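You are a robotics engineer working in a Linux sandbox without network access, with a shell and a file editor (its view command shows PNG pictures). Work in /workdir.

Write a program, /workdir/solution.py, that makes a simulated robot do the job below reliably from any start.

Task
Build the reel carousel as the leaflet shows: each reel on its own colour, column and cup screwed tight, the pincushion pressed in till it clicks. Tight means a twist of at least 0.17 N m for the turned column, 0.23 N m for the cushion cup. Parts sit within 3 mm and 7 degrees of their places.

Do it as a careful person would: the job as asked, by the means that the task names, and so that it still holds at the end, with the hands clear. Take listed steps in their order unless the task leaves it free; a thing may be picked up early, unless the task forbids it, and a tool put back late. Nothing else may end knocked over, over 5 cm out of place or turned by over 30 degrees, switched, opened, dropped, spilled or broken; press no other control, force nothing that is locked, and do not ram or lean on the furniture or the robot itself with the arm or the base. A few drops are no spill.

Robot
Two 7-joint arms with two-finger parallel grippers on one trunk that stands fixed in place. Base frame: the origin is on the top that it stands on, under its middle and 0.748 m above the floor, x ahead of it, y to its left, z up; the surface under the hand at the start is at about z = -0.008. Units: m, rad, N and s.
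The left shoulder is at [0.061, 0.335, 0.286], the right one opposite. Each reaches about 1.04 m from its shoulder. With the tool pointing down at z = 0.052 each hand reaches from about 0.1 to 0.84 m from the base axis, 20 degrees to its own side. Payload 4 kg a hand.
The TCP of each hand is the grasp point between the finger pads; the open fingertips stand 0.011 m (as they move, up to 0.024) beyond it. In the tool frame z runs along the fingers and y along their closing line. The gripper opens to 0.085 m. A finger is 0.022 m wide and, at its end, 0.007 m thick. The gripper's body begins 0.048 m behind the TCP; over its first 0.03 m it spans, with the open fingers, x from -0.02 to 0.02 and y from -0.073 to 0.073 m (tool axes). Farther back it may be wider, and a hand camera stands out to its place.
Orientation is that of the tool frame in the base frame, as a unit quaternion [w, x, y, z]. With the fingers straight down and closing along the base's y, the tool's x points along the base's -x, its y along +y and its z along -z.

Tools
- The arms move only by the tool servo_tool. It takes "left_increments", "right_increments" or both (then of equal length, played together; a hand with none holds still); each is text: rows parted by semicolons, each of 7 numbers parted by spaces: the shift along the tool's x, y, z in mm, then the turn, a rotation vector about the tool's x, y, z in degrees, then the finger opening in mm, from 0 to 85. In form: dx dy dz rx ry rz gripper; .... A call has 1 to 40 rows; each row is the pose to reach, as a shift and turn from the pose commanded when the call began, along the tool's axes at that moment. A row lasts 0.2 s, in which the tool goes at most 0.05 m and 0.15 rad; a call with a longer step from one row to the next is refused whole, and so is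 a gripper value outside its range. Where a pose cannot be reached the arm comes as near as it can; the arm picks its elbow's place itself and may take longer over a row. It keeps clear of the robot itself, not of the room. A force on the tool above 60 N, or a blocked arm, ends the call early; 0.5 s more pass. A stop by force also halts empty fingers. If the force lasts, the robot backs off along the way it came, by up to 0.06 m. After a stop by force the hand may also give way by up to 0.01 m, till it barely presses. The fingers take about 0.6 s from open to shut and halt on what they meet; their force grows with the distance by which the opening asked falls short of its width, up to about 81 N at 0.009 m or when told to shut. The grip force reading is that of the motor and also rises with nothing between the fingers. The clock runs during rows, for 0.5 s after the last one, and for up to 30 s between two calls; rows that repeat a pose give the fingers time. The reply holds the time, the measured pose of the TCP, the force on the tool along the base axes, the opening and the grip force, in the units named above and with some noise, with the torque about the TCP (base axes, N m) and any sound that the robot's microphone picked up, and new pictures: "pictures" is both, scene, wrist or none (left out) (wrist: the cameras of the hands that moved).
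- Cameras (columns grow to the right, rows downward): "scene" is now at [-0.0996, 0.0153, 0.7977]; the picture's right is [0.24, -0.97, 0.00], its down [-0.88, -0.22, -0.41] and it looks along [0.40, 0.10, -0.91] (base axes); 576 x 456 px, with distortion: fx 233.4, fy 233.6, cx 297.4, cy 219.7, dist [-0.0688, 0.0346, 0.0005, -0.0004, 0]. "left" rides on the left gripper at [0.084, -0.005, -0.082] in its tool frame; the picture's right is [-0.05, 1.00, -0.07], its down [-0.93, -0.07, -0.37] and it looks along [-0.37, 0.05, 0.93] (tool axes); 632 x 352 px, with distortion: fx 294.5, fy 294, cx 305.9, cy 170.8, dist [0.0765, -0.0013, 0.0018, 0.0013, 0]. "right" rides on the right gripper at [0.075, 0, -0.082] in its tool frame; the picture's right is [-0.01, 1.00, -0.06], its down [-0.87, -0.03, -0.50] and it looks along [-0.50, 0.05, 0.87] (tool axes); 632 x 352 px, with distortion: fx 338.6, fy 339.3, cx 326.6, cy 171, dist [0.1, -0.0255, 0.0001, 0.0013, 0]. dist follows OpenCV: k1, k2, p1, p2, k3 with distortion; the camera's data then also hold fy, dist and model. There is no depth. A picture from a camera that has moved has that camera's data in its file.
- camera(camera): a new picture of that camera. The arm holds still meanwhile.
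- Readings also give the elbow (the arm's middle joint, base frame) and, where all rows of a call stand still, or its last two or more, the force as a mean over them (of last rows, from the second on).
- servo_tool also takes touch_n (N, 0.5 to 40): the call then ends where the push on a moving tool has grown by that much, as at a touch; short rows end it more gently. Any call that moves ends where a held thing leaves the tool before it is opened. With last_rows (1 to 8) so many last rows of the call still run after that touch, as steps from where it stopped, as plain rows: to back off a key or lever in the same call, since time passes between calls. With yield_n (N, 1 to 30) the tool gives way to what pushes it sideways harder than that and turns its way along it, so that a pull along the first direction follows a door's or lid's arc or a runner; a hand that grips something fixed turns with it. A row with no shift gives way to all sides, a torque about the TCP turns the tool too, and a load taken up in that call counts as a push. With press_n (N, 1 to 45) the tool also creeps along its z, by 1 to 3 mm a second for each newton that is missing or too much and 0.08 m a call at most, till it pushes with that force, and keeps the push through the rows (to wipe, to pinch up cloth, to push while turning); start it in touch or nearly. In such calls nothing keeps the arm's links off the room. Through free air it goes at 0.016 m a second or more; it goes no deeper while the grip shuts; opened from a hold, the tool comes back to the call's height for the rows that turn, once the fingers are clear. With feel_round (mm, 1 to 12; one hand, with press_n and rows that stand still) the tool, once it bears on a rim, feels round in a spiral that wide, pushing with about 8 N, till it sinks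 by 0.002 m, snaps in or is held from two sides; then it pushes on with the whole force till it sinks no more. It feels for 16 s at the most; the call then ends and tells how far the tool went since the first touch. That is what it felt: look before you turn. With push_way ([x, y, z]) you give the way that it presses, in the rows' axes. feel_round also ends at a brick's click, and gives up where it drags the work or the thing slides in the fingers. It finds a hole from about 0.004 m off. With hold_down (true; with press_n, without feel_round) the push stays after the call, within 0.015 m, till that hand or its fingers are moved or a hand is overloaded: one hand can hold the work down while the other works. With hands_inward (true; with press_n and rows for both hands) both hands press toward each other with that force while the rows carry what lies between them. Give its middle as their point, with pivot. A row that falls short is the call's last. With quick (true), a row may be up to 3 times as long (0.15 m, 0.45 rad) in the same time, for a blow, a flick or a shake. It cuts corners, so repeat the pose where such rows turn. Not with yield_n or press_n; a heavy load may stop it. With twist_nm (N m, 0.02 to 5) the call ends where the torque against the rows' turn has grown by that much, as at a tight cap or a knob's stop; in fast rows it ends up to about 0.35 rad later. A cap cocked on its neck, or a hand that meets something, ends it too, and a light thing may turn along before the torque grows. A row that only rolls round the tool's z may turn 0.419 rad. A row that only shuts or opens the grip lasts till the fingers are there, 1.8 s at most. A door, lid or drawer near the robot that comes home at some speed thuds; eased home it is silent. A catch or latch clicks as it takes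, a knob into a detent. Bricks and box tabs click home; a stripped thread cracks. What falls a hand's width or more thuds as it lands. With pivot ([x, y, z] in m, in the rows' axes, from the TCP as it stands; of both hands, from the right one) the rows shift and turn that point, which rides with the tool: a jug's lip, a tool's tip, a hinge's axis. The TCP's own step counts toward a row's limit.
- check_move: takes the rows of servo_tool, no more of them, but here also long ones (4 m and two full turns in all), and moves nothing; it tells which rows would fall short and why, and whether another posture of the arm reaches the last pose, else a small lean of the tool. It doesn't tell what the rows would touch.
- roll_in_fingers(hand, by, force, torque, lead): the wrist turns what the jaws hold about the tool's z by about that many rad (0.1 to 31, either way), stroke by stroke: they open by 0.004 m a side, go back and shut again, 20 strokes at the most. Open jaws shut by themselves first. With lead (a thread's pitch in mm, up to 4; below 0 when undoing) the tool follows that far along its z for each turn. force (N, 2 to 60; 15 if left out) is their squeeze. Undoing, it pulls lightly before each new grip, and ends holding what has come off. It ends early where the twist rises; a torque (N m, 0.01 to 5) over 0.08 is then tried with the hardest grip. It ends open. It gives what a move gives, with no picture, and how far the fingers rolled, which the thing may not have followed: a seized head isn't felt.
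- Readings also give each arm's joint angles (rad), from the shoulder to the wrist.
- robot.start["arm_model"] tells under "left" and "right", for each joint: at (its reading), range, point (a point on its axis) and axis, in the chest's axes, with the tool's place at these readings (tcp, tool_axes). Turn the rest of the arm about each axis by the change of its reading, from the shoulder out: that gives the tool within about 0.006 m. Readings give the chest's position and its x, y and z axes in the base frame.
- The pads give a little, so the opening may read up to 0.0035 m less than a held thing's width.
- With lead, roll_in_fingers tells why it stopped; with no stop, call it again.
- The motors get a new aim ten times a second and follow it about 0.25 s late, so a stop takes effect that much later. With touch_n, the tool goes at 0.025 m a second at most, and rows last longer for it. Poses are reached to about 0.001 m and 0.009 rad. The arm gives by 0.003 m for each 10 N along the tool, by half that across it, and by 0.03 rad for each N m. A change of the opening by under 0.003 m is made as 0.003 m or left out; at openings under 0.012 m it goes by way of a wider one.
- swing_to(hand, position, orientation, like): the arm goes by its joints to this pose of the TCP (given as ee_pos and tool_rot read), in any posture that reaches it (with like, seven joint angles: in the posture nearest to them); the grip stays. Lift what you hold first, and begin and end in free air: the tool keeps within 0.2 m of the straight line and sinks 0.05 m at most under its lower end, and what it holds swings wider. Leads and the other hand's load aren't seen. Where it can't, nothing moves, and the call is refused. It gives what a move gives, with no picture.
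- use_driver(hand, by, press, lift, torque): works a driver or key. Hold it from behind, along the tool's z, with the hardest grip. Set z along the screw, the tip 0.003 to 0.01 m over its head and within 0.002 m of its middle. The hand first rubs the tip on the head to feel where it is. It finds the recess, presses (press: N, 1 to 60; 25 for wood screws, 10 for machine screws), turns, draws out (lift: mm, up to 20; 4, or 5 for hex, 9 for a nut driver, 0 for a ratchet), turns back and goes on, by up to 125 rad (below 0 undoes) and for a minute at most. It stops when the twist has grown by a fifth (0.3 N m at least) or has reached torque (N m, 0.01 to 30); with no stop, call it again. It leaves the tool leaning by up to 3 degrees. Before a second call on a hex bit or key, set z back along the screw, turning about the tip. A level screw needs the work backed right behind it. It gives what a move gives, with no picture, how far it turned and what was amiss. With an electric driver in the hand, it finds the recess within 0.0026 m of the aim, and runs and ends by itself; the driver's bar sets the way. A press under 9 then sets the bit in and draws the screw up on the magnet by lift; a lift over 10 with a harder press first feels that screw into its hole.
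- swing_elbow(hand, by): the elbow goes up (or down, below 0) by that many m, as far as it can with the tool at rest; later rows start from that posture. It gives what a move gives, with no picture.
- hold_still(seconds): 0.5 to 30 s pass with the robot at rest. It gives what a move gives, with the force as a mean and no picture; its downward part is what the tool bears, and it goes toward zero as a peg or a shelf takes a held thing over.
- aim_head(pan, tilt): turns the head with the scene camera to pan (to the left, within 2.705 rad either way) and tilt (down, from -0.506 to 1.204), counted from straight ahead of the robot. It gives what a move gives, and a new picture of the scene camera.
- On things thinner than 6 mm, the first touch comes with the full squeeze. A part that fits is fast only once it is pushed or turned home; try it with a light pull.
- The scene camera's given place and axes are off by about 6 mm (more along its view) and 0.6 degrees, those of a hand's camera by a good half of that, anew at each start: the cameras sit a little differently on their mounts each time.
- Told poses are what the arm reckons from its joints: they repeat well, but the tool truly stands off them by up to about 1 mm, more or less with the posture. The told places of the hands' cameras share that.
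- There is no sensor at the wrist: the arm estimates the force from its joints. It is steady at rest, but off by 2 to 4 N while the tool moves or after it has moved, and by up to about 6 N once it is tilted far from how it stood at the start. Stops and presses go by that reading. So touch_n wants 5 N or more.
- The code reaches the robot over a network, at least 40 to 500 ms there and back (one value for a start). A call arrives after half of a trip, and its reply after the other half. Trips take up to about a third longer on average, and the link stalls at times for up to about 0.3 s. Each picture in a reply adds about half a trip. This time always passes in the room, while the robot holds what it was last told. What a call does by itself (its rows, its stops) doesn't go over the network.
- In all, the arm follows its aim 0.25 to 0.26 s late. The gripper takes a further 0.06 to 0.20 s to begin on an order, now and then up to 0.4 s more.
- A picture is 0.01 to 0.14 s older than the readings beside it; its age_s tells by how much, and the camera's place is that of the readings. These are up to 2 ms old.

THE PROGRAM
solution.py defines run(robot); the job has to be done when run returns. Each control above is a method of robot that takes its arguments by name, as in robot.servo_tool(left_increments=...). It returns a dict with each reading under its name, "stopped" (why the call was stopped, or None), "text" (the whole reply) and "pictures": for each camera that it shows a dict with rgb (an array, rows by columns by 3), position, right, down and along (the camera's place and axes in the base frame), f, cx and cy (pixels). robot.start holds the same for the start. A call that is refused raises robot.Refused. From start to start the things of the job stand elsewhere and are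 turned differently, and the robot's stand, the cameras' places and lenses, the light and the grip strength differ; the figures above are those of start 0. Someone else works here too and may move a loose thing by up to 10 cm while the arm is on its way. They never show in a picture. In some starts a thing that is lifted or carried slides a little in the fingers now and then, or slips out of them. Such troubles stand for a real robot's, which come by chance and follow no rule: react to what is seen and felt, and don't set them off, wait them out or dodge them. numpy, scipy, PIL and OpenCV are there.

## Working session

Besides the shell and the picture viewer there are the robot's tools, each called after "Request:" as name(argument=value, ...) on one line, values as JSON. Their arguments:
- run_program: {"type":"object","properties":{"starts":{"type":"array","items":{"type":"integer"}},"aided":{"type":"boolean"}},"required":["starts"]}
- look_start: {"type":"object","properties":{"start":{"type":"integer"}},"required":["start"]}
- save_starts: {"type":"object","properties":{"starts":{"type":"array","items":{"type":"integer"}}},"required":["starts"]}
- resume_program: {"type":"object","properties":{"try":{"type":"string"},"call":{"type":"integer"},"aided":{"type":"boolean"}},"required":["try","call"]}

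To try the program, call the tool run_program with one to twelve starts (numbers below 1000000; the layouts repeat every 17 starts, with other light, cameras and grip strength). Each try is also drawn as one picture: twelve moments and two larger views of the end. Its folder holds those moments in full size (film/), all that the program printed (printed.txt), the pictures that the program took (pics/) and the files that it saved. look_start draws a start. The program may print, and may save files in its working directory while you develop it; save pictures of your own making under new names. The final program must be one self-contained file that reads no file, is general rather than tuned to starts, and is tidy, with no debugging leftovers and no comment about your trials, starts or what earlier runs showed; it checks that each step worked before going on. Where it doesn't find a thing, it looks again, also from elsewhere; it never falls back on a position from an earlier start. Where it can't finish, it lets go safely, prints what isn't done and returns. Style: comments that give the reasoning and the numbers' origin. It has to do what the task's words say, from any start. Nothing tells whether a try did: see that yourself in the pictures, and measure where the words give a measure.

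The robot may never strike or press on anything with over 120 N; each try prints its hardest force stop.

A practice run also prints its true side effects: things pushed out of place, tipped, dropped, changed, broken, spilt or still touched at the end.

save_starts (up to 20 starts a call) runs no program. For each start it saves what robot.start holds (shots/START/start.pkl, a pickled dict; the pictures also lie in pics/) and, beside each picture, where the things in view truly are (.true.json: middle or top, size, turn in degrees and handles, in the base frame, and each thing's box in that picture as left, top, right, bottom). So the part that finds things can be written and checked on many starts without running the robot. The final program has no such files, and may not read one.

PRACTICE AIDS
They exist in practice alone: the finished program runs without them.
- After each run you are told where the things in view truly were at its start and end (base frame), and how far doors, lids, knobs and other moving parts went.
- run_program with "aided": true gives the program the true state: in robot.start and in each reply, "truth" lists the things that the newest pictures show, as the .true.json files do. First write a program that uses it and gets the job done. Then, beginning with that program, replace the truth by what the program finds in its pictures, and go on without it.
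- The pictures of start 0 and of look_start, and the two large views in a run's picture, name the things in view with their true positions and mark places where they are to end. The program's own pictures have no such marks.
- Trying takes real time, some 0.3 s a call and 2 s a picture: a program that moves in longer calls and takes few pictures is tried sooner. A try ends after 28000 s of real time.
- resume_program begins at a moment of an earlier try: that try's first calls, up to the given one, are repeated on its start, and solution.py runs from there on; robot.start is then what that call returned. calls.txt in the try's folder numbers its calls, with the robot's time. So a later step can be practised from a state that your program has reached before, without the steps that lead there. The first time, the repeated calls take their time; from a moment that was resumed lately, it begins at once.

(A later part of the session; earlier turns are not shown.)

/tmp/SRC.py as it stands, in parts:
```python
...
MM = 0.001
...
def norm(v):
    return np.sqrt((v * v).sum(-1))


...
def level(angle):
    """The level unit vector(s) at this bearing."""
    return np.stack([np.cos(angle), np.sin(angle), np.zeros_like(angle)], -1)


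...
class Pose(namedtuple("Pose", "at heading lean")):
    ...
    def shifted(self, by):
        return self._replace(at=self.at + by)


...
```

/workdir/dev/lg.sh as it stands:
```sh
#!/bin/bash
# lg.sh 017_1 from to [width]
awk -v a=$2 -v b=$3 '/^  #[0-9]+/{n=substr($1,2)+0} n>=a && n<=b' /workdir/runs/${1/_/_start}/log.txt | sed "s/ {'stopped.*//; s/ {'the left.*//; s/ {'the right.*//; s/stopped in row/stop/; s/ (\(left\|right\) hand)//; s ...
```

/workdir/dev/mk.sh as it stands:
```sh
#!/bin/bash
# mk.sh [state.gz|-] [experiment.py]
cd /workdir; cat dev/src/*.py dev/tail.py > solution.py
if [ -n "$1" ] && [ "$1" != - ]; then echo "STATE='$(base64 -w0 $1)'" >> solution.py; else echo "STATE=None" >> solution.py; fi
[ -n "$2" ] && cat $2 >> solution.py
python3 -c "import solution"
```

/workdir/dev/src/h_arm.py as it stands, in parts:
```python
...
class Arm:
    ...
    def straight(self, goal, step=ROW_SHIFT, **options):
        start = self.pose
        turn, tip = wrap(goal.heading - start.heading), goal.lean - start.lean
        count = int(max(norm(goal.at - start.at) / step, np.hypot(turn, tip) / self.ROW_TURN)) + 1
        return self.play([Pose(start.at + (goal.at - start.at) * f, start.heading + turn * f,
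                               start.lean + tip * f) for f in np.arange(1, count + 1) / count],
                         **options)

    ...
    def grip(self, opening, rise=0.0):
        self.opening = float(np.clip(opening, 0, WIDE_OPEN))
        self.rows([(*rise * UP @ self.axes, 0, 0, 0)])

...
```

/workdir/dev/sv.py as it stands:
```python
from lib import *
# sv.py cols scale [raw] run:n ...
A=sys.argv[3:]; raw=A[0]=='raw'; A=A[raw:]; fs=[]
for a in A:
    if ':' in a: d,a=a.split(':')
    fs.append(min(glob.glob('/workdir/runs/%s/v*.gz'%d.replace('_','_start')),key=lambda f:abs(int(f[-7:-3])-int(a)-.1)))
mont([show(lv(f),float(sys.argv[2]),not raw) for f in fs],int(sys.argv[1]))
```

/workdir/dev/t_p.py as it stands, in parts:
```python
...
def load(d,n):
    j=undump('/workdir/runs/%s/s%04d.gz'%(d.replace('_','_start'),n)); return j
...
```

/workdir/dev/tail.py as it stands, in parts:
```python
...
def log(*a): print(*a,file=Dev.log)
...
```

```bash
cd /workdir/dev; ./lg.sh 035_226 544 614 175; OMP_NUM_THREADS=1 python3 sv.py 2 1 035_226:552 612 613 617
```

```text
  #544 picture right
  load d [-0.4 -0.   0. ] foot [ 0.2 -0.  29.6] tilt-0.000 share0.70 m0.75 m0 0.72  cpu0.0
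  base [0. 0. 0.] dyaw0.000 yaw8.2 share0.13 m0.83  err[0.4 0.2 0.2] tilt0 carousel
  #545 t892 r n1  [ 339.4 -205.8  192.1] h2.12 l0.00 F [2.4, -1.3, 1.0] w44.1/0 g91 e0.01 L0.47 q0.1,0.3,-0.1 
  #546 t893 r n1  [ 339.4 -204.7  187.5] h2.13 l0.01 F [2.4, -1.6, 0.6] w44.1/0 g91 e0.01 L0.47 q0.2,0.3,-0.1 
  #547 t895 r n9 {'touch_n': 5} [ 339.2 -204.6  176.6] h2.12 l0.01 F [1.9, -3.2, -2.7] w44.1/0 g91 e0.01 L0.46 q0.2,0.3,-0.1 stop 7: TOUCH
  #548 t896 r n6 {'press_n': 8} [ 339.7 -204.4  176.6] h2.12 l0.01 F [-0.2, -5.0, 8.3] w44.1/0 g91 e0.02 L0.46 q0.2,0.3,-0.1 
  #549 t900 r n9  [ 339.8 -205.2  176. ] h-1.38 l-0.00 F [1.2, -9.3, 9.9] w44.1/0 g91 e0.28 L0.45 q0.7,1.7,-0.8 
  #550 t901 r n1  [ 338.8 -204.4  177.1] h-1.38 l-0.01 F [2.9, -4.5, 0.9] w56.6/56 g0 e0.28 L0.44 q0.7,1.7,-0.8 
  #551 t902 r n5  [ 339.6 -204.8  230.7] h-1.38 l-0.01 F [3.3, -1.2, -0.6] w56.6/56 g0 e0.28 L0.46 q0.7,1.9,-0.7 
== finish #551 t902 cup[ 340. -205.  160.]
  #552 picture right
  base [0. 0. 0.] dyaw0.000 yaw8.2 share0.12 m0.89  err[ 1.4 -0.8  0.2] tilt0 carousel
  seated cup felt [ 0.6 -0.7  3.1] ('seen', [-0.9, -0.1, 2.5], 'yaw-0.003', 'share1.00 m0.87')  
  #553 swing_to {'hand': 'right', 'like': [1.298638670665367, 0.543121309728525, 1.3965, 2.0492423941024205, -0.49598013264064306, 1.2813604929510793, -1.1050074566589265], 'p
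  #554 swing_to {'hand': 'right', 'like': [1.0092773413307339, 0.39324261945704997, 0.931, 2.042484788204841, -0.3269602652812861, 1.1947209859021584, -1.3410149133178533], 'p
  #555 swing_to {'hand': 'right', 'like': [0.7199160119961008, 0.24336392918557498, 0.4655, 2.0357271823072614, -0.15794039792192915, 1.1080814788532376, -1.5770223699767798],
  #556 swing_to {'hand': 'right', 'like': [0.4305546826614676, 0.09348523891409999, 0.0, 2.028969576409682, 0.011079469437427906, 1.0214419718043168, -1.8130298266357063], 'po
  #557 t917 r n27  [ 338.3 -204.3  228.3] h2.11 l-0.00 F [1.3, -3.4, 1.3] w56.6/56 g0 e0.01 L0.48 q0.1,-0.2,0.0 
  #558 t920 r n11 {'touch_n': 8} [ 339.4 -204.8  174.8] h2.12 l0.00 F [2.0, -1.3, 1.0] w56.6/56 g0 e0.03 L0.44 q0.2,-0.3,0.1 
  #559 t920 r n1  [ 339.9 -205.2  175.2] h2.13 l-0.00 F [1.1, -1.3, 0.8] w56.6/56 g0 e0.03 L0.44 q0.2,-0.3,0.1 
  #560 t922 r n1  [ 339.6 -205.4  175.4] h2.13 l-0.00 F [0.8, -1.4, 0.6] w44.1/0 g90 e0.02 L0.44 q0.2,-0.3,0.1 
  #561 t923 r n4 {'press_n': 10} [ 339.7 -205.4  175.4] h2.13 l-0.00 F [-1.1, -2.3, 10.7] w44.1/0 g90 e0.02 L0.44 q0.2,-0.3,0.1 
  #562 t927 r n12 {'twist_nm': 0.2} [ 340.9 -203.9  174.6] h-1.37 l0.00 F [1.4, -0.5, 12.3] w44.1/0 g90 e0.23 L0.49 q0.6,1.6,-0.7 
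  #563 t928 r n1  [ 339.8 -205.5  175.8] h-1.37 l0.00 F [3.8, -1.6, 0.8] w56.6/56 g0 e0.23 L0.49 q0.6,1.6,-0.7 
  #564 t931 r n9  [ 340.5 -205.   176.4] h2.12 l0.00 F [1.6, -3.0, 0.5] w56.6/56 g0 e0.10 L0.39 q0.3,-1.0,0.4 
  #565 t932 r n1  [ 338.8 -205.2  173.5] h2.13 l-0.01 F [2.3, -3.0, 1.3] w56.6/56 g0 e0.10 L0.39 q0.3,-1.0,0.4 
  #566 t934 r n1  [ 339.4 -204.8  174.3] h2.12 l-0.01 F [3.2, -3.6, 1.7] w44.1/0 g89 e0.10 L0.39 q0.3,-1.0,0.4 
  #567 t935 r n4 {'press_n': 10} [ 339.5 -204.7  174.3] h2.12 l-0.01 F [1.5, -4.9, 10.0] w44.1/0 g90 e0.10 L0.39 q0.3,-1.0,0.4 
  #568 t938 r n12 {'twist_nm': 0.2} [ 340.4 -206.3  173.6] h-1.38 l-0.00 F [2.0, -6.6, 10.7] w44.1/0 g90 e0.16 L0.52 q0.4,1.4,-0.5 
  #569 t939 r n1  [ 338.5 -204.9  174.5] h-1.38 l0.00 F [2.0, -3.6, 1.3] w56.6/56 g0 e0.16 L0.52 q0.4,1.4,-0.5 
  #570 t943 r n9  [ 338.6 -204.8  174.3] h2.12 l-0.00 F [1.9, -2.1, 1.6] w56.6/56 g0 e0.14 L0.36 q0.4,-1.2,0.5 
  #571 t943 r n1  [ 340.1 -205.4  173.2] h2.12 l-0.00 F [0.6, -2.2, 0.9] w56.6/56 g0 e0.14 L0.36 q0.4,-1.2,0.5 
  #572 t945 r n1  [ 339.6 -205.   173.7] h2.12 l-0.00 F [0.6, -2.5, 1.0] w44.1/0 g90 e0.14 L0.36 q0.4,-1.2,0.5 
  #573 t946 r n4 {'press_n': 10} [ 339.6 -204.9  173.7] h2.12 l-0.00 F [-0.7, -3.2, 9.6] w44.1/0 g90 e0.14 L0.36 q0.4,-1.2,0.5 
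  #574 t950 r n12 {'twist_nm': 0.2} [ 340.1 -205.2  173.2] h-1.38 l-0.00 F [-0.6, -3.3, 11.3] w44.1/0 g90 e0.13 L0.51 q0.4,1.3,-0.4 
  #575 t951 r n1  [ 339.5 -205.   174.2] h-1.38 l0.00 F [1.9, -1.3, 1.8] w56.6/56 g0 e0.13 L0.51 q0.4,1.3,-0.4 
  #576 t954 r n9  [ 340.3 -205.4  174. ] h2.13 l-0.00 F [2.0, -1.7, 0.9] w56.6/56 g0 e0.18 L0.33 q0.5,-1.3,0.6 
  #577 t955 r n1  [ 338.1 -204.6  174.1] h2.12 l-0.00 F [1.7, -2.4, 0.8] w56.6/56 g0 e0.18 L0.33 q0.5,-1.3,0.6 
  #578 t957 r n1  [ 338.6 -204.4  173.6] h2.12 l-0.00 F [0.3, -2.7, 0.7] w44.1/0 g89 e0.18 L0.33 q0.5,-1.3,0.6 
  #579 t958 r n4 {'press_n': 10} [ 338.6 -204.3  173.6] h2.12 l0.00 F [-1.0, -4.2, 9.4] w44.1/0 g89 e0.18 L0.33 q0.5,-1.3,0.6 
  #580 t961 r n12 {'twist_nm': 0.2} [ 340.7 -204.   173.4] h-0.33 l-0.00 F [1.1, -1.1, 3.6] w44.1/0 g89 e0.00 L0.45 q0.2,0.0,-0.0 stop 10: the torque grew by the amount asked;
  #581 t962 r n1  [ 340.5 -203.8  174.5] h-0.33 l-0.00 F [2.7, -1.2, 1.6] w56.6/56 g0 e0.00 L0.45 q0.2,0.0,-0.0 
  #582 t964 r n7  [ 340.8 -204.2  173.7] h2.12 l0.00 F [1.6, -3.0, 1.0] w56.6/56 g0 e0.29 L0.24 q0.8,-1.6,0.9 
  #583 t965 r n1  [ 339.2 -204.7  172.7] h2.12 l0.00 F [0.8, -3.0, 2.0] w56.6/56 g0 e0.29 L0.24 q0.8,-1.6,0.9 
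  #584 t967 r n1  [ 339.3 -204.5  172.9] h2.12 l0.00 F [1.2, -2.8, 2.1] w44.1/0 g89 e0.29 L0.24 q0.8,-1.6,0.9 
  #585 t968 r n5 {'press_n': 22} [ 339.4 -204.3  172.8] h2.12 l0.01 F [-0.8, -4.9, 22.7] w44.1/0 g90 e0.29 L0.24 q0.8,-1.6,0.9 
  #586 t970 r n6 {'twist_nm': 0.31} [ 339.3 -204.4  172.8] h1.93 l0.01 F [-0.3, -4.9, 20.7] w44.1/0 g89 e0.28 L0.25 q0.8,-1.6,0.8 
  #587 t971 r n1  [ 338.7 -204.6  174.3] h1.92 l-0.00 F [1.2, -2.9, 1.7] w56.6/56 g0 e0.28 L0.25 q0.8,-1.6,0.8 
  #588 t972 r n1  [ 338.5 -205.   174.7] h2.12 l0.00 F [2.8, -2.6, 1.3] w56.6/56 g0 e0.30 L0.24 q0.8,-1.6,0.9 
  #589 t973 r n1  [ 339.4 -205.3  172.6] h2.12 l0.00 F [1.5, -2.2, 2.0] w56.6/56 g0 e0.30 L0.24 q0.8,-1.6,0.9 
  #590 t975 r n1  [ 339.7 -204.9  172.9] h2.12 l-0.00 F [1.8, -2.0, 1.4] w44.5/0 g91 e0.30 L0.24 q0.8,-1.6,0.9 
  #591 t976 r n4 {'press_n': 10} [ 339.8 -204.8  172.9] h2.12 l-0.00 F [0.6, -3.4, 9.5] w44.5/0 g91 e0.30 L0.24 q0.8,-1.6,0.9 
  #592 t977 r n12 {'twist_nm': 0.2} [ 339.6 -204.8  172.9] h2.06 l-0.01 F [1.4, -2.6, 4.1] w44.5/0 g91 e0.28 L0.25 q0.8,-1.6,0.8 stop 2: the torque grew by the amount asked; 
  #593 t978 r n1  [ 339.5 -204.4  173.9] h2.06 l-0.00 F [2.4, -1.0, 1.7] w56.6/56 g0 e0.28 L0.25 q0.8,-1.6,0.8 
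  #594 t979 r n1  [ 339.4 -204.3  173.9] h2.12 l-0.01 F [2.8, -1.6, 1.8] w56.6/56 g0 e0.29 L0.25 q0.8,-1.6,0.8 
  #595 t980 r n1  [ 339.3 -204.4  172.8] h2.12 l0.00 F [2.9, -0.7, 2.6] w56.9/56 g0 e0.28 L0.25 q0.8,-1.6,0.9 
  #596 t981 r n1  [ 339.3 -204.4  173. ] h2.12 l0.00 F [2.9, -0.6, 2.7] w44.1/0 g91 e0.28 L0.25 q0.8,-1.6,0.9 
  #597 t983 r n5 {'press_n': 22} [ 339.4 -204.3  173. ] h2.12 l0.00 F [0.2, -4.1, 21.5] w44.1/0 g90 e0.28 L0.25 q0.8,-1.6,0.9 
  #598 t984 r n6 {'twist_nm': 0.31} [ 339.1 -204.4  173. ] h2.05 l0.00 F [1.9, -2.1, 3.1] w44.1/0 g91 e0.28 L0.25 q0.8,-1.6,0.8 stop 4: the torque grew by the amount asked; 
  #599 t986 r n5 {'press_n': 22} [ 339.2 -204.3  173. ] h2.05 l0.00 F [-0.6, -4.9, 21.6] w44.1/0 g91 e0.28 L0.25 q0.8,-1.6,0.8 
  #600 t986 r n6 {'twist_nm': 0.31} [ 338.9 -204.   173. ] h2.05 l0.00 F [2.6, -1.5, 1.2] w44.1/0 g91 e0.27 L0.26 q0.8,-1.6,0.8 stop 2: the torque grew by the amount asked; 
  #601 t988 r n5 {'press_n': 22} [ 339.  -203.9  172.9] h2.05 l0.01 F [0.2, -5.5, 22.8] w44.1/0 g91 e0.27 L0.26 q0.8,-1.6,0.8 
  #602 t989 r n6 {'twist_nm': 0.31} [ 338.9 -204.2  173. ] h2.04 l0.01 F [2.9, -3.1, 2.0] w44.1/0 g90 e0.27 L0.26 q0.7,-1.6,0.8 stop 3: the torque grew by the amount asked; 
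  #603 t990 r n5 {'press_n': 22} [ 339.  -204.1  173. ] h2.04 l0.01 F [0.5, -5.9, 20.5] w44.5/0 g91 e0.27 L0.26 q0.7,-1.6,0.8 
  #604 t992 r n6 {'twist_nm': 0.31} [ 338.7 -203.8  173. ] h2.03 l0.01 F [3.2, -2.1, 1.7] w44.5/0 g91 e0.27 L0.26 q0.7,-1.6,0.8 stop 2: the torque grew by the amount asked; 
  #605 t992 r n1  [ 338.8 -203.8  173. ] h2.03 l0.01 F [3.7, -2.0, 1.2] w56.6/56 g0 e0.27 L0.26 q0.7,-1.6,0.8 
  #606 t994 r n5  [ 338.8 -204.2  225.6] h2.03 l0.01 F [2.2, -3.2, 1.0] w56.6/56 g0 e0.26 L0.29 q0.7,-1.7,0.7 
  #607 swing_to {'hand': 'right', 'like': [-0.37103173171936327, 0.5389694726854, -1.2614999999999998, 2.0227654135479733, 0.5418933294696923, 1.229617367721956, 0.93939298715
  #608 swing_to {'hand': 'right', 'like': [-0.10306346343872652, 0.39193894537079993, -0.841, 2.0295308270959462, 0.3647866589393845, 1.1532347354439119, 1.1557859743125063], 
  #609 swing_to {'hand': 'right', 'like': [0.16490480484191017, 0.2449084180561999, -0.4205000000000001, 2.036296240643919, 0.18767998840907674, 1.0768521031658678, 1.37217896
  #610 swing_to {'hand': 'right', 'like': [0.432873073122547, 0.0978778907415998, 0.0, 2.0430616541918925, 0.010573317878769056, 1.0004694708878237, 1.5885719486250127], 'posi
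  #611 t1005 r n13  [ 397.3 -187.9  242.8] h0.42 l-0.00 F [0.1, -3.6, 1.1] w85.0/85 g0 e0.00 L0.45 q0.2,0.1,-0.0 
  #612 picture right
  find_base [-0.5  2.5  0. ] dyaw-0.266 red-127 [-127.0] cpu1.1
  #613 picture right
  base [ 0. -0.  0.] dyaw0.000 yaw-7.1 share0.40 m0.93  err[ 0.9 -0.3  0.2] tilt0 carousel
  seated shelf felt [0. 0. 0.] ('seen', [1.1, 0.1, 0.8], 'yaw-0.006', 'share0.71 m0.73')  err[-0.1 -0.3 -0.3] tilt0 thimble 
  #614 picture right
  base [-0.  0.  0.] dyaw-0.000 yaw-7.1 share0.40 m0.93  err[ 0.9 -0.3  0.2] tilt0 carousel
  seated cup felt [0. 0. 0.] ('seen', [0.2, -0.2, -0.5], 'yaw-0.004', 'share0.99 m0.86')  
== pick #614 t1005 pincushion
  grasp pincushion[ 276. -532.   17.] right h0.00 l0.20 cpu0.2
```

View /workdir/dev/a.png

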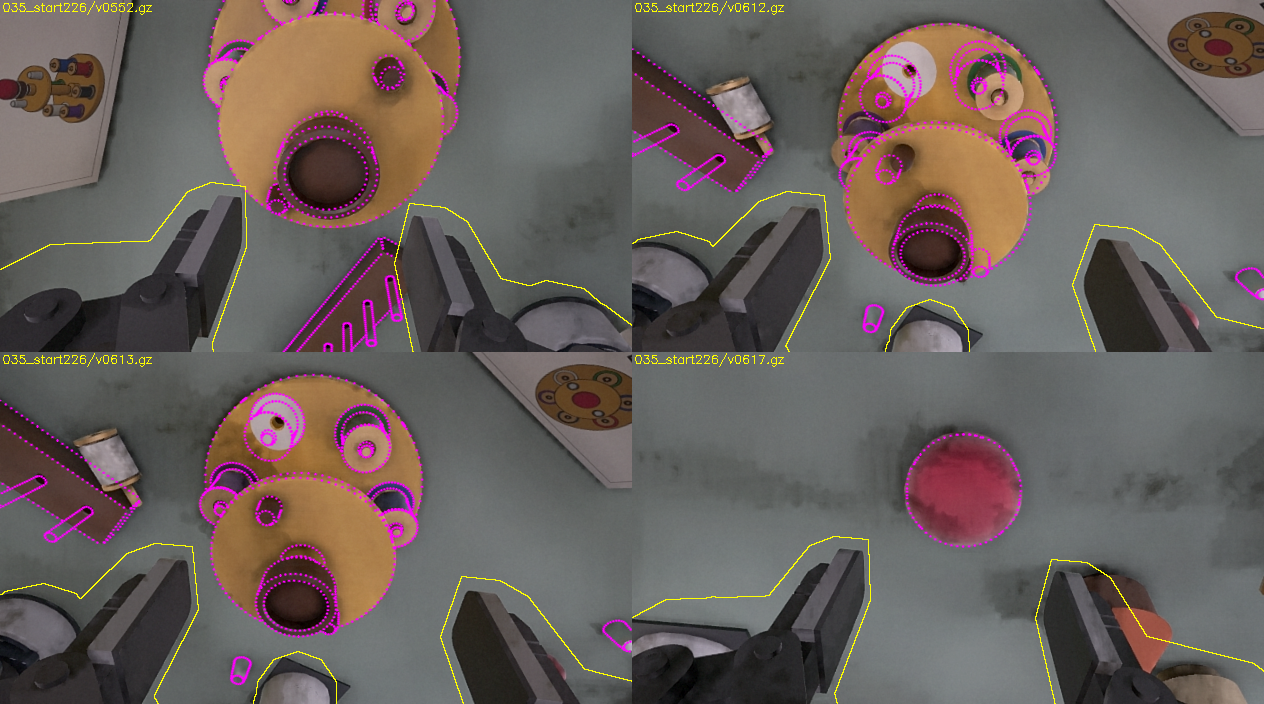

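```bash
cd /workdir/dev; grep -n -i "thud\|heard\|sound" ../runs/035_start226/log.txt | cut -c1-40,150-420; python3 - <<'E'
import gzip,pickle,glob,numpy as np
for f in sorted(glob.glob('/workdir/runs/035_start226/v0*.gz')):
    for t in pickle.load(gzip.open(f))['truth']:
        if t['name']=='reel dowel' and np.hypot(t['centre'][0]-.365,t['centre'][1]+.14)<.01: print(f[-7:-3],t['tilt'],t['yaw'],[round(c*1000,1) for c in t['centre']],end='; ')
E
echo; grep "seated dowel\|seated reel" ../runs/035_start226/log.txt | cut -c1-150; sed -n 552,556p ../runs/035_start226/calls.txt | cut -c1-200; ls ../runs/035_start226/film
```

```text
502:  #394 t619 l n10  [ 272.  -168.3  2ow 8 (left hand): the held thing left the tool; 
843:  #636 t1039 r n8 {'press_n': 43} [ p
0287 1 -169.0 [365.0, -141.0, 70.0]; 0294 0 -169.0 [365.0, -141.0, 38.0]; 0297 0 -169.0 [365.0, -141.0, 38.0]; 0303 0 -169.0 [365.0, -141.0, 38.0]; 0310 0 -169.0 [365.0, -140.0, 38.0]; 0313 0 -169.0 [365.0, -140.0, 38.0]; 0321 0 -169.0 [365.0, -140.0, 38.0]; 0328 0 -169.0 [364.0, -140.0, 38.0]; 0331 0 -169.0 [364.0, -140.0, 38.0]; 0339 0 -169.0 [364.0, -140.0, 38.0]; 0346 0 -169.0 [364.0, -140.0, 38.0]; 0352 0 -169.0 [364.0, -140.0, 38.0]; 0361 0 -169.0 [364.0, -140.0, 38.0]; 0368 0 -169.0 [364.0, -140.0, 38.0]; 0370 0 -169.0 [364.0, -140.0, 38.0]; 0376 0 -169.0 [364.0, -140.0, 38.0]; 0383 0 -169.0 [364.0, -140.0, 38.0]; 0388 0 -169.0 [364.0, -140.0, 38.0]; 0397 0 -169.0 [364.0, -140.0, 38.0]; 0399 0 -169.0 [364.0, -140.0, 38.0]; 0401 0 -169.0 [364.0, -140.0, 38.0]; 0404 0 -169.0 [364.0, -140.0, 38.0]; 0408 0 -169.0 [364.0, -140.0, 38.0]; 0410 0 -169.0 [364.0, -140.0, 38.0]; 0418 0 -169.0 [364.0, -140.0, 38.0]; 0426 0 -169.0 [364.0, -140.0, 38.0]; 0433 0 -169.0 [364.0, -140.0, 38.0]; 0440 0 -169.0 [364.0, -140.0, 38.0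]; 0442 0 -169.0 [364.0, -140.0, 38.0]; 0451 0 -169.0 [364.0, -140.0, 38.0]; 0458 0 -169.0 [364.0, -140.0, 38.0]; 0465 0 -169.0 [364.0, -140.0, 38.0]; 0471 0 -169.0 [364.0, -140.0, 38.0]; 0478 0 -169.0 [364.0, -140.0, 38.0]; 0480 0 -169.0 [364.0, -140.0, 38.0]; 0488 0 -169.0 [364.0, -140.0, 38.0]; 0495 0 -169.0 [364.0, -140.0, 38.0]; 0500 0 -169.0 [364.0, -140.0, 38.0]; 0503 0 -169.0 [364.0, -140.0, 38.0]; 0505 0 -169.0 [364.0, -140.0, 38.0]; 0512 0 -169.0 [364.0, -140.0, 38.0]; 0519 0 -169.0 [364.0, -140.0, 38.0]; 0521 0 -169.0 [364.0, -140.0, 38.0]; 0528 0 -169.0 [364.0, -140.0, 38.0]; 0535 0 -169.0 [364.0, -140.0, 38.0]; 0537 0 -169.0 [364.0, -140.0, 38.0]; 0544 0 -169.0 [364.0, -140.0, 38.0]; 0552 0 -170.0 [364.0, -139.0, 38.0]; 
  seated dowel felt [ 0.7 -0.4  0.7] ('seen', [0.2, -0.1, -1.4], 'yaw-0.001', 'share0.71 m0.60')  err[ 0.1 -0.3 -0.9] tilt0 reel 
  seated dowel felt [ 0.1 -0.2  0.8] ('seen', [-0.5, 2.0, -0.6], 'yaw0.000', 'share0.72 m0.57')  err[ 1.  -0.7 -0.9] tilt0 reel 
  seated dowel felt [-0.3 -0.4  0.6] ('seen', [-0.0, 1.8, -2.6], 'yaw-0.000', 'share0.68 m0.68')  err[ 0.2 -0.6 -0.9] tilt0 reel 
  seated dowel felt [ 0.2 -0.2  0.8] ('seen', [1.0, -1.0, 0.4], 'yaw-0.001', 'share0.71 m0.76')  err[ 1.  -1.2 -0.9] tilt0 reel 
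  seated dowel felt [ 0.3 -0.8  0.4] ('seen', [0.9, 0.2, 1.6], 'yaw-0.001', 'share0.74 m0.56')  err[-0.5 -0.6 -0.9] tilt0 reel 
  seated dowel felt [0.2 0.4 0.5] ('seen', [0.1, -0.1, -1.1], 'yaw-0.001', 'share0.71 m0.70')  err[ 0.7 -0.5 -0.9] tilt0 reel 
  seated reel felt [ 0.2 -0.  -1.1] ('seen', [0.8, -0.2, 0.7], 'yaw0.002', 'share0.97 m0.81')  err[ 0.6 -0.6  0.7] tilt0 blue (array([-0.  ,  0.31, -0
  seated reel felt [-0.  -0.  -1.4] ('seen', [0.1, -0.3, 0.3], 'yaw-0.003', 'share0.96 m0.88')  err[ 0.9 -0.8  0.7] tilt0 black (array([ 0.12,  0.04, 
  seated reel felt [ 0.8 -0.3 -1.2] ('seen', [0.4, 0.0, -0.4], 'yaw-0.002', 'share0.96 m0.70')  err[ 0.2 -0.6  0.7] tilt0 white (array([ 0.14, -0.06, 
  seated reel felt [ 0.  -0.3 -1.2] ('seen', [-0.1, -0.2, -0.2], 'yaw-0.002', 'share0.82 m0.67')  err[ 0.5 -0.7  0.7] tilt0 red (array([ 0.75,  0.09, 
  seated reel felt [-1.1  0.3 -0.5] ('seen', [-1.2, 0.1, 0.3], 'yaw-0.000', 'share0.94 m0.78')  err[ 1.7 -0.4  0.7] tilt0 purple (array([ 0.29,  0.33,
  seated reel felt [ 0.8 -0.3 -1.4] ('seen', [1.1, -0.1, 0.4], 'yaw-0.000', 'share0.97 m0.82')  err[-0.1 -0.1  0.7] tilt0 green (array([-0.08, -0.32, 
552 902.5 s camera
553 904.5 s swing_to
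554 907.0 s swing_to
555 909.0 s swing_to
556 910.9 s swing_to
00_0s.png
01_29s.png
02_70s.png
03_120s.png
04_171s.png
05_264s.png
06_366s.png
07_503s.png
08_702s.png
09_828s.png
10_968s.png
11_1114s.png
```

```bash
cd /workdir/dev; cat > x11.py <<'E'
def experiment(j):
    r=j.link.robot.camera(camera='scene'); r2=j.link.robot.camera(camera='right')
    for t in {str(t['centre']):t for t in r['truth']+r2['truth']}.values():
        if any(k in t['name'] for k in('white','dowel','base')) and 'holder' not in t['name']: print(t['name'][:6],[round(c*1000) for c in t['centre']],t['tilt'],t['yaw'],end='; ')
E
./mk.sh - dev/x11.py; python3 -c "
from PIL import Image
a=Image.open('/workdir/runs/035_start226/film/10_968s.png'); print(a.size); a.save('/workdir/dev/a.png')"
```

```text
(640, 400)
```

View /workdir/dev/a.png

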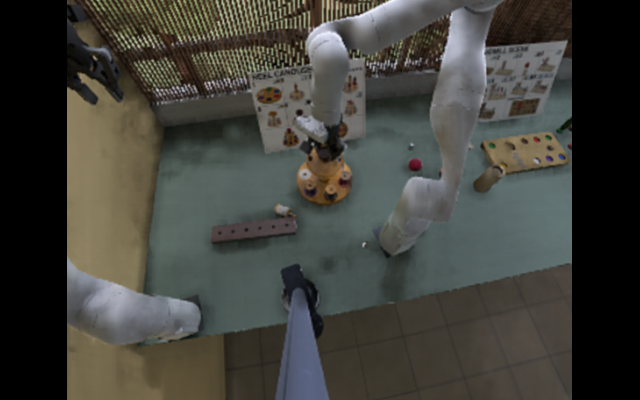

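Request:
resume_program(try="035_start226", call=561, aided=true)

```text
start 226: the program ran to its end; ended at 923 s after 0 calls; force stops 0; side effects: rc cup is still touched; picture: runs/036_start226/film.png
truly, at the start (base frame, m): carousel base middle [0.337, -0.203, 0.016], turned -90.0 degrees; reel dowel middle [0.269, 0.177, 0.038], turned 25.0 degrees; reel dowel middle [0.259, 0.136, 0.038], turned -35.0 degrees; blue cotton reel middle [0.358, -0.368, 0.02], turned 100.0 degrees; reel dowel middle [0.249, 0.095, 0.038], turned -55.0 degrees; green cotton reel middle [0.186, -0.129, 0.02], turned 45.0 degrees; reel dowel middle [0.239, 0.053, 0.038], turned -20.0 degrees; white cotton reel middle [0.231, -0.392, 0.02], turned -89.0 degrees; reel dowel middle [0.229, 0.012, 0.038], turned -124.0 degrees; purple cotton reel middle [0.062, -0.52, 0.02], turned 112.0 degrees; reel dowel middle [0.219, -0.029, 0.038], turned 84.0 degrees; black cotton reel middle [0.159, -0.194, 0.02], turned -75.0 degrees; thimble shelf middle [0.367, 0.003, 0.009], turned 18.0 degrees; steel thimble middle [0.075, -0.243, 0.01], turned -147.0 degrees; steel thimble middle [0.358, -0.566, 0.01], turned -65.0 degrees; turned column middle [0.45, 0.214, 0.016], turned 91.0 degrees
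truly, at the end (base frame, m): carousel base middle [0.338, -0.204, 0.016], turned -112.0 degrees; red cotton reel middle [0.312, -0.269, 0.043], turned -66.0 degrees; blue cotton reel middle [0.381, -0.259, 0.043], turned 114.0 degrees; reel dowel middle [0.269, -0.214, 0.038], turned 4.0 degrees; white cotton reel middle [0.365, -0.139, 0.043], turned -105.0 degrees; reel dowel middle [0.364, -0.139, 0.038], turned -170.0 degrees; purple cotton reel middle [0.294, -0.149, 0.043], turned -68.0 degrees; black cotton reel middle [0.268, -0.214, 0.043], turned -16.0 degrees; thimble shelf middle [0.339, -0.204, 0.134], turned 68.0 degrees; steel thimble middle [0.075, -0.243, 0.01], turned -147.0 degrees; steel thimble middle [0.358, -0.566, 0.01], turned -65.0 degrees; turned column middle [0.338, -0.204, 0.087], turned 66.0 degrees; cushion cup middle [0.338, -0.204, 0.16], turned -138.0 degrees; red pincushion middle [0.276, -0.531, 0.017], turned -42.0 degrees; leaflet middle [0.587, -0.247, 0.121], turned -99.0 degrees; dowel holder middle [0.244, 0.074, 0.01], turned -103.0 degrees
 File "solution.py", line 1133, in __init__
    self.arms = {hand: Arm(link, hand) for hand in SIDE}
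                       ~~~^^^^^^^^^^^^
  File "solution.py", line 1025, in __init__
    picture = link.robot.start["pictures"][hand]
              ~~~~~~~~~~~~~~~~~~~~~~~~~~~~^^^^^^
KeyError: 'left'
```

```bash
cd /workdir; echo "def run(robot): pass" > solution.py
```

```text
(no output)
```

Request:
resume_program(try="035_start226", call=579, aided=true)

```text
start 226: the program ran to its end; ended at 958 s after 0 calls; force stops 0; side effects: rc cup is still touched; picture: runs/037_start226/film.png
truly, at the start (base frame, m): carousel base middle [0.337, -0.203, 0.016], turned -90.0 degrees; reel dowel middle [0.269, 0.177, 0.038], turned 25.0 degrees; reel dowel middle [0.259, 0.136, 0.038], turned -35.0 degrees; blue cotton reel middle [0.358, -0.368, 0.02], turned 100.0 degrees; reel dowel middle [0.249, 0.095, 0.038], turned -55.0 degrees; green cotton reel middle [0.186, -0.129, 0.02], turned 45.0 degrees; reel dowel middle [0.239, 0.053, 0.038], turned -20.0 degrees; white cotton reel middle [0.231, -0.392, 0.02], turned -89.0 degrees; reel dowel middle [0.229, 0.012, 0.038], turned -124.0 degrees; purple cotton reel middle [0.062, -0.52, 0.02], turned 112.0 degrees; reel dowel middle [0.219, -0.029, 0.038], turned 84.0 degrees; black cotton reel middle [0.159, -0.194, 0.02], turned -75.0 degrees; thimble shelf middle [0.367, 0.003, 0.009], turned 18.0 degrees; steel thimble middle [0.075, -0.243, 0.01], turned -147.0 degrees; steel thimble middle [0.358, -0.566, 0.01], turned -65.0 degrees; turned column middle [0.45, 0.214, 0.016], turned 91.0 degrees
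truly, at the end (base frame, m): carousel base middle [0.339, -0.205, 0.016], turned -113.0 degrees; red cotton reel middle [0.311, -0.269, 0.043], turned -67.0 degrees; blue cotton reel middle [0.381, -0.262, 0.043], turned 113.0 degrees; reel dowel middle [0.269, -0.214, 0.038], turned 3.0 degrees; green cotton reel middle [0.409, -0.198, 0.043], turned 145.0 degrees; reel dowel middle [0.296, -0.149, 0.038], turned -41.0 degrees; white cotton reel middle [0.274, -0.032, 0.014], turned -45.0 degrees; reel dowel middle [0.265, -0.041, 0.013], turned -45.0 degrees; purple cotton reel middle [0.295, -0.149, 0.043], turned -68.0 degrees; reel dowel middle [0.408, -0.197, 0.038], turned 83.0 degrees; black cotton reel middle [0.269, -0.214, 0.043], turned -17.0 degrees; thimble shelf middle [0.339, -0.205, 0.134], turned 67.0 degrees; steel thimble middle [0.075, -0.243, 0.01], turned -147.0 degrees; steel thimble middle [0.358, -0.566, 0.01], turned -65.0 degrees; turned column middle [0.339, -0.205, 0.087], turned 65.0 degrees; cushion cup middle [0.339, -0.205, 0.157], turned -21.0 degrees
```

Request:
resume_program(try="035_start226", call=568, aided=true)

```text
start 226: the program ran to its end; ended at 938 s after 0 calls; force stops 0; side effects: rc cup is still touched; picture: runs/038_start226/film.png
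truly, at the start (base frame, m): carousel base middle [0.337, -0.203, 0.016], turned -90.0 degrees; reel dowel middle [0.269, 0.177, 0.038], turned 25.0 degrees; reel dowel middle [0.259, 0.136, 0.038], turned -35.0 degrees; blue cotton reel middle [0.358, -0.368, 0.02], turned 100.0 degrees; reel dowel middle [0.249, 0.095, 0.038], turned -55.0 degrees; green cotton reel middle [0.186, -0.129, 0.02], turned 45.0 degrees; reel dowel middle [0.239, 0.053, 0.038], turned -20.0 degrees; white cotton reel middle [0.231, -0.392, 0.02], turned -89.0 degrees; reel dowel middle [0.229, 0.012, 0.038], turned -124.0 degrees; purple cotton reel middle [0.062, -0.52, 0.02], turned 112.0 degrees; reel dowel middle [0.219, -0.029, 0.038], turned 84.0 degrees; black cotton reel middle [0.159, -0.194, 0.02], turned -75.0 degrees; thimble shelf middle [0.367, 0.003, 0.009], turned 18.0 degrees; steel thimble middle [0.075, -0.243, 0.01], turned -147.0 degrees; steel thimble middle [0.358, -0.566, 0.01], turned -65.0 degrees; turned column middle [0.45, 0.214, 0.016], turned 91.0 degrees
truly, at the end (base frame, m): carousel base middle [0.339, -0.205, 0.016], turned -113.0 degrees; reel dowel middle [0.381, -0.261, 0.038], turned 83.0 degrees; red cotton reel middle [0.312, -0.269, 0.043], turned -67.0 degrees; reel dowel middle [0.312, -0.27, 0.038], turned -142.0 degrees; blue cotton reel middle [0.381, -0.261, 0.043], turned 113.0 degrees; green cotton reel middle [0.41, -0.197, 0.043], turned 145.0 degrees; reel dowel middle [0.297, -0.149, 0.038], turned -41.0 degrees; white cotton reel middle [0.274, -0.032, 0.014], turned -45.0 degrees; reel dowel middle [0.265, -0.041, 0.013], turned -44.0 degrees; purple cotton reel middle [0.296, -0.149, 0.043], turned -68.0 degrees;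 reel dowel middle [0.409, -0.197, 0.038], turned 83.0 degrees; black cotton reel middle [0.269, -0.213, 0.043], turned -17.0 degrees; thimble shelf middle [0.34, -0.205, 0.134], turned 67.0 degrees; steel thimble middle [0.075, -0.243, 0.01], turned -147.0 degrees; turned column middle [0.339, -0.205, 0.087], turned 65.0 degrees; cushion cup middle [0.339, -0.205, 0.158], turned -179.0 degrees
```

Request:
resume_program(try="035_start226", call=562, aided=true)

```text
start 226: the program ran to its end; ended at 927 s after 0 calls; force stops 0; side effects: rc cup is still touched; picture: runs/039_start226/film.png
truly, at the start (base frame, m): carousel base middle [0.337, -0.203, 0.016], turned -90.0 degrees; reel dowel middle [0.269, 0.177, 0.038], turned 25.0 degrees; reel dowel middle [0.259, 0.136, 0.038], turned -35.0 degrees; blue cotton reel middle [0.358, -0.368, 0.02], turned 100.0 degrees; reel dowel middle [0.249, 0.095, 0.038], turned -55.0 degrees; green cotton reel middle [0.186, -0.129, 0.02], turned 45.0 degrees; reel dowel middle [0.239, 0.053, 0.038], turned -20.0 degrees; white cotton reel middle [0.231, -0.392, 0.02], turned -89.0 degrees; reel dowel middle [0.229, 0.012, 0.038], turned -124.0 degrees; purple cotton reel middle [0.062, -0.52, 0.02], turned 112.0 degrees; reel dowel middle [0.219, -0.029, 0.038], turned 84.0 degrees; black cotton reel middle [0.159, -0.194, 0.02], turned -75.0 degrees; thimble shelf middle [0.367, 0.003, 0.009], turned 18.0 degrees; steel thimble middle [0.075, -0.243, 0.01], turned -147.0 degrees; steel thimble middle [0.358, -0.566, 0.01], turned -65.0 degrees; turned column middle [0.45, 0.214, 0.016], turned 91.0 degrees
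truly, at the end (base frame, m): carousel base middle [0.34, -0.205, 0.016], turned -113.0 degrees; red cotton reel middle [0.313, -0.269, 0.043], turned -67.0 degrees; reel dowel middle [0.313, -0.27, 0.038], turned -141.0 degrees; blue cotton reel middle [0.382, -0.261, 0.043], turned 113.0 degrees; green cotton reel middle [0.411, -0.197, 0.043], turned 145.0 degrees; reel dowel middle [0.298, -0.15, 0.038], turned -42.0 degrees; white cotton reel middle [0.368, -0.141, 0.043], turned -106.0 degrees; reel dowel middle [0.368, -0.141, 0.038], turned -171.0 degrees; purple cotton reel middle [0.297, -0.15, 0.043], turned -69.0 degrees; reel dowel middle [0.41, -0.197, 0.038], turned 83.0 degrees; black cotton reel middle [0.27, -0.214, 0.043], turned -17.0 degrees; thimble shelf middle [0.341, -0.205, 0.134], turned 67.0 degrees; steel thimble middle [0.075, -0.243, 0.01], turned -147.0 degrees; turned column middle [0.34, -0.205, 0.087], turned 65.0 degrees; cushion cup middle [0.34, -0.205, 0.159], turned 22.0 degrees; leaflet middle [0.587, -0.247, 0.121], turned -99.0 degrees
```

Request:
resume_program(try="035_start226", call=565, aided=true)

```text
start 226: the program ran to its end; ended at 932 s after 0 calls; force stops 0; side effects: the hand isn't clear of rc cup; picture: runs/040_start226/film.png
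truly, at the start (base frame, m): carousel base middle [0.337, -0.203, 0.016], turned -90.0 degrees; reel dowel middle [0.269, 0.177, 0.038], turned 25.0 degrees; reel dowel middle [0.259, 0.136, 0.038], turned -35.0 degrees; blue cotton reel middle [0.358, -0.368, 0.02], turned 100.0 degrees; reel dowel middle [0.249, 0.095, 0.038], turned -55.0 degrees; green cotton reel middle [0.186, -0.129, 0.02], turned 45.0 degrees; reel dowel middle [0.239, 0.053, 0.038], turned -20.0 degrees; white cotton reel middle [0.231, -0.392, 0.02], turned -89.0 degrees; reel dowel middle [0.229, 0.012, 0.038], turned -124.0 degrees; purple cotton reel middle [0.062, -0.52, 0.02], turned 112.0 degrees; reel dowel middle [0.219, -0.029, 0.038], turned 84.0 degrees; black cotton reel middle [0.159, -0.194, 0.02], turned -75.0 degrees; thimble shelf middle [0.367, 0.003, 0.009], turned 18.0 degrees; steel thimble middle [0.075, -0.243, 0.01], turned -147.0 degrees; steel thimble middle [0.358, -0.566, 0.01], turned -65.0 degrees; turned column middle [0.45, 0.214, 0.016], turned 91.0 degrees
truly, at the end (base frame, m): carousel base middle [0.34, -0.205, 0.016], turned -113.0 degrees; red cotton reel middle [0.313, -0.269, 0.043], turned -67.0 degrees; blue cotton reel middle [0.382, -0.261, 0.043], turned 113.0 degrees; reel dowel middle [0.271, -0.214, 0.038], turned 3.0 degrees; green cotton reel middle [0.411, -0.197, 0.043], turned 145.0 degrees; reel dowel middle [0.298, -0.15, 0.038], turned -42.0 degrees; white cotton reel middle [0.368, -0.141, 0.043], turned -106.0 degrees; reel dowel middle [0.368, -0.141, 0.038], turned -171.0 degrees; purple cotton reel middle [0.297, -0.15, 0.043], turned -69.0 degrees; reel dowel middle [0.41, -0.197, 0.038], turned 83.0 degrees; black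 cotton reel middle [0.27, -0.214, 0.043], turned -17.0 degrees; thimble shelf middle [0.341, -0.205, 0.134], turned 67.0 degrees; steel thimble middle [0.075, -0.243, 0.01], turned -147.0 degrees; steel thimble middle [0.358, -0.566, 0.01], turned -65.0 degrees; turned column middle [0.34, -0.205, 0.087], turned 65.0 degrees; cushion cup middle [0.34, -0.205, 0.159], turned 21.0 degrees
```

```bash
cd /workdir/dev; cat > x11.py <<'E'
def experiment(j):
    a=j.arm; a.opening=0.056; rng=np.random.default_rng(1); home=a.pose
    def tr():
        r=j.link.robot.camera(camera='scene')
        return {t['name'][:5]:(np.array(t['centre'])*1000,t['yaw'],t['tilt']) for t in r['truth'] if 'cotton' in t['name'] or 'carousel' in t['name']}
    last=tr(); out=[]
    for k in range(N):
        if MODE=='soft':
            for w in (50,47,44,41,36): a.grip(w*MM)
        a.grip(0); now=tr(); db=now['carou'][1]-last['carou'][1]
        s=' '.join('%s%+.0f%s'%(n[:2],(now[n][1]-last[n][1]-db+180)%360-180,'OUT' if now[n][2]>5 else '') for n in now if n in last and n!='carou' and (abs((now[n][1]-last[n][1]-db+180)%360-180)>1.5 or now[n][2]>5+last[n][2]))
        out.append('%.1f%s'%(norm(now['carou'][0]-last['carou'][0]),s and ':'+s)); last=now
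        a.grip(0.056); a.straight(home.shifted(level(rng.random()*7)*2*MM))
    print(*out,file=sys.__stdout__); log(*out)
N=40; MODE='hard'
E
./mk.sh runs/035_start226/s0551.gz dev/x11.py; ./lg.sh 035_233 0 999 | grep "find_base\|^  base" | awk '{print}' | grep -v "base \[ *-\?[01]\.[0-9 ] *-\?[01]\.[0-9 ] " | head; ./lg.sh 035_227 0 999 | grep "find_base"
```

```text
  base [0. 0. 0.] dyaw0.000 yaw19.6 share0.00 m0.00  err[-0.2  0.1  0.6] tilt0 carousel
  base [-0.8 -8.7  0. ] dyaw0.010 yaw15.0 share0.74 m0.91  err[0.2 0.1 0.6] tilt0 carousel
  base [-2.4 -9.8  0. ] dyaw-0.024 yaw13.7 share0.33 m0.93  err[0.9 0.5 0.6] tilt0 carousel
  base [0. 0. 0.] dyaw-0.000 yaw13.7 share0.41 m0.90  err[0.1 0.7 0.6] tilt0 carousel
  find_base [ 5.3 -4.4  0. ] dyaw-0.022 red68 [68.0] cpu2.4
  find_base [ 4.9 -3.1  0. ] dyaw-0.007 red64 [64.0] cpu1.0
```

Request:
resume_program(try="035_start226", call=565, aided=true)

```text
start 226: the program ran to its end; ended at 1072 s after 161 calls; force stops 0; side effects: the hand isn't clear of rc cup; picture: runs/041_start226/film.png
truly, at the start (base frame, m): carousel base middle [0.337, -0.203, 0.016], turned -90.0 degrees; reel dowel middle [0.269, 0.177, 0.038], turned 25.0 degrees; reel dowel middle [0.259, 0.136, 0.038], turned -35.0 degrees; blue cotton reel middle [0.358, -0.368, 0.02], turned 100.0 degrees; reel dowel middle [0.249, 0.095, 0.038], turned -55.0 degrees; green cotton reel middle [0.186, -0.129, 0.02], turned 45.0 degrees; reel dowel middle [0.239, 0.053, 0.038], turned -20.0 degrees; white cotton reel middle [0.231, -0.392, 0.02], turned -89.0 degrees; reel dowel middle [0.229, 0.012, 0.038], turned -124.0 degrees; purple cotton reel middle [0.062, -0.52, 0.02], turned 112.0 degrees; reel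 dowel middle [0.219, -0.029, 0.038], turned 84.0 degrees; black cotton reel middle [0.159, -0.194, 0.02], turned -75.0 degrees; thimble shelf middle [0.367, 0.003, 0.009], turned 18.0 degrees; steel thimble middle [0.075, -0.243, 0.01], turned -147.0 degrees; steel thimble middle [0.358, -0.566, 0.01], turned -65.0 degrees; turned column middle [0.45, 0.214, 0.016], turned 91.0 degrees
truly, at the end (base frame, m): carousel base middle [0.338, -0.208, 0.016], turned -111.0 degrees; red cotton reel middle [0.313, -0.273, 0.043], turned -65.0 degrees; blue cotton reel middle [0.382, -0.263, 0.043], turned 115.0 degrees; reel dowel middle [0.269, -0.219, 0.038], turned 4.0 degrees; green cotton reel middle [0.409, -0.198, 0.043], turned 147.0 degrees; reel dowel middle [0.295, -0.154, 0.038], turned -41.0 degrees; white cotton reel middle [0.365, -0.143, 0.043], turned -104.0 degrees; reel dowel middle [0.364, -0.143, 0.038], turned -169.0 degrees; purple cotton reel middle [0.294, -0.153, 0.043], turned -67.0 degrees; reel dowel middle [0.408, -0.198, 0.038], turned 84.0 degrees; black cotton reel middle [0.269, -0.218, 0.043], turned -16.0 degrees; thimble shelf middle [0.338, -0.208, 0.134], turned 69.0 degrees; steel thimble middle [0.075, -0.243, 0.01], turned -147.0 degrees; steel thimble middle [0.358, -0.566, 0.01], turned -65.0 degrees; turned column middle [0.338, -0.208, 0.087], turned 67.0 degrees; cushion cup middle [0.338, -0.208, 0.159], turned 23.0 degrees
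1.0 2.2 2.2 0.0 0.0 0.0 2.2 2.2 1.4 1.0 3.2 1.0 2.2 1.0 1.0 1.0 1.0 2.2 2.2 2.2 0.0 0.0 1.0 1.4 3.2 0.0 2.2 1.4 1.4 1.4 1.0 3.2 3.2 2.2 1.4 1.4 2.2 0.0 2.8 1.0
```

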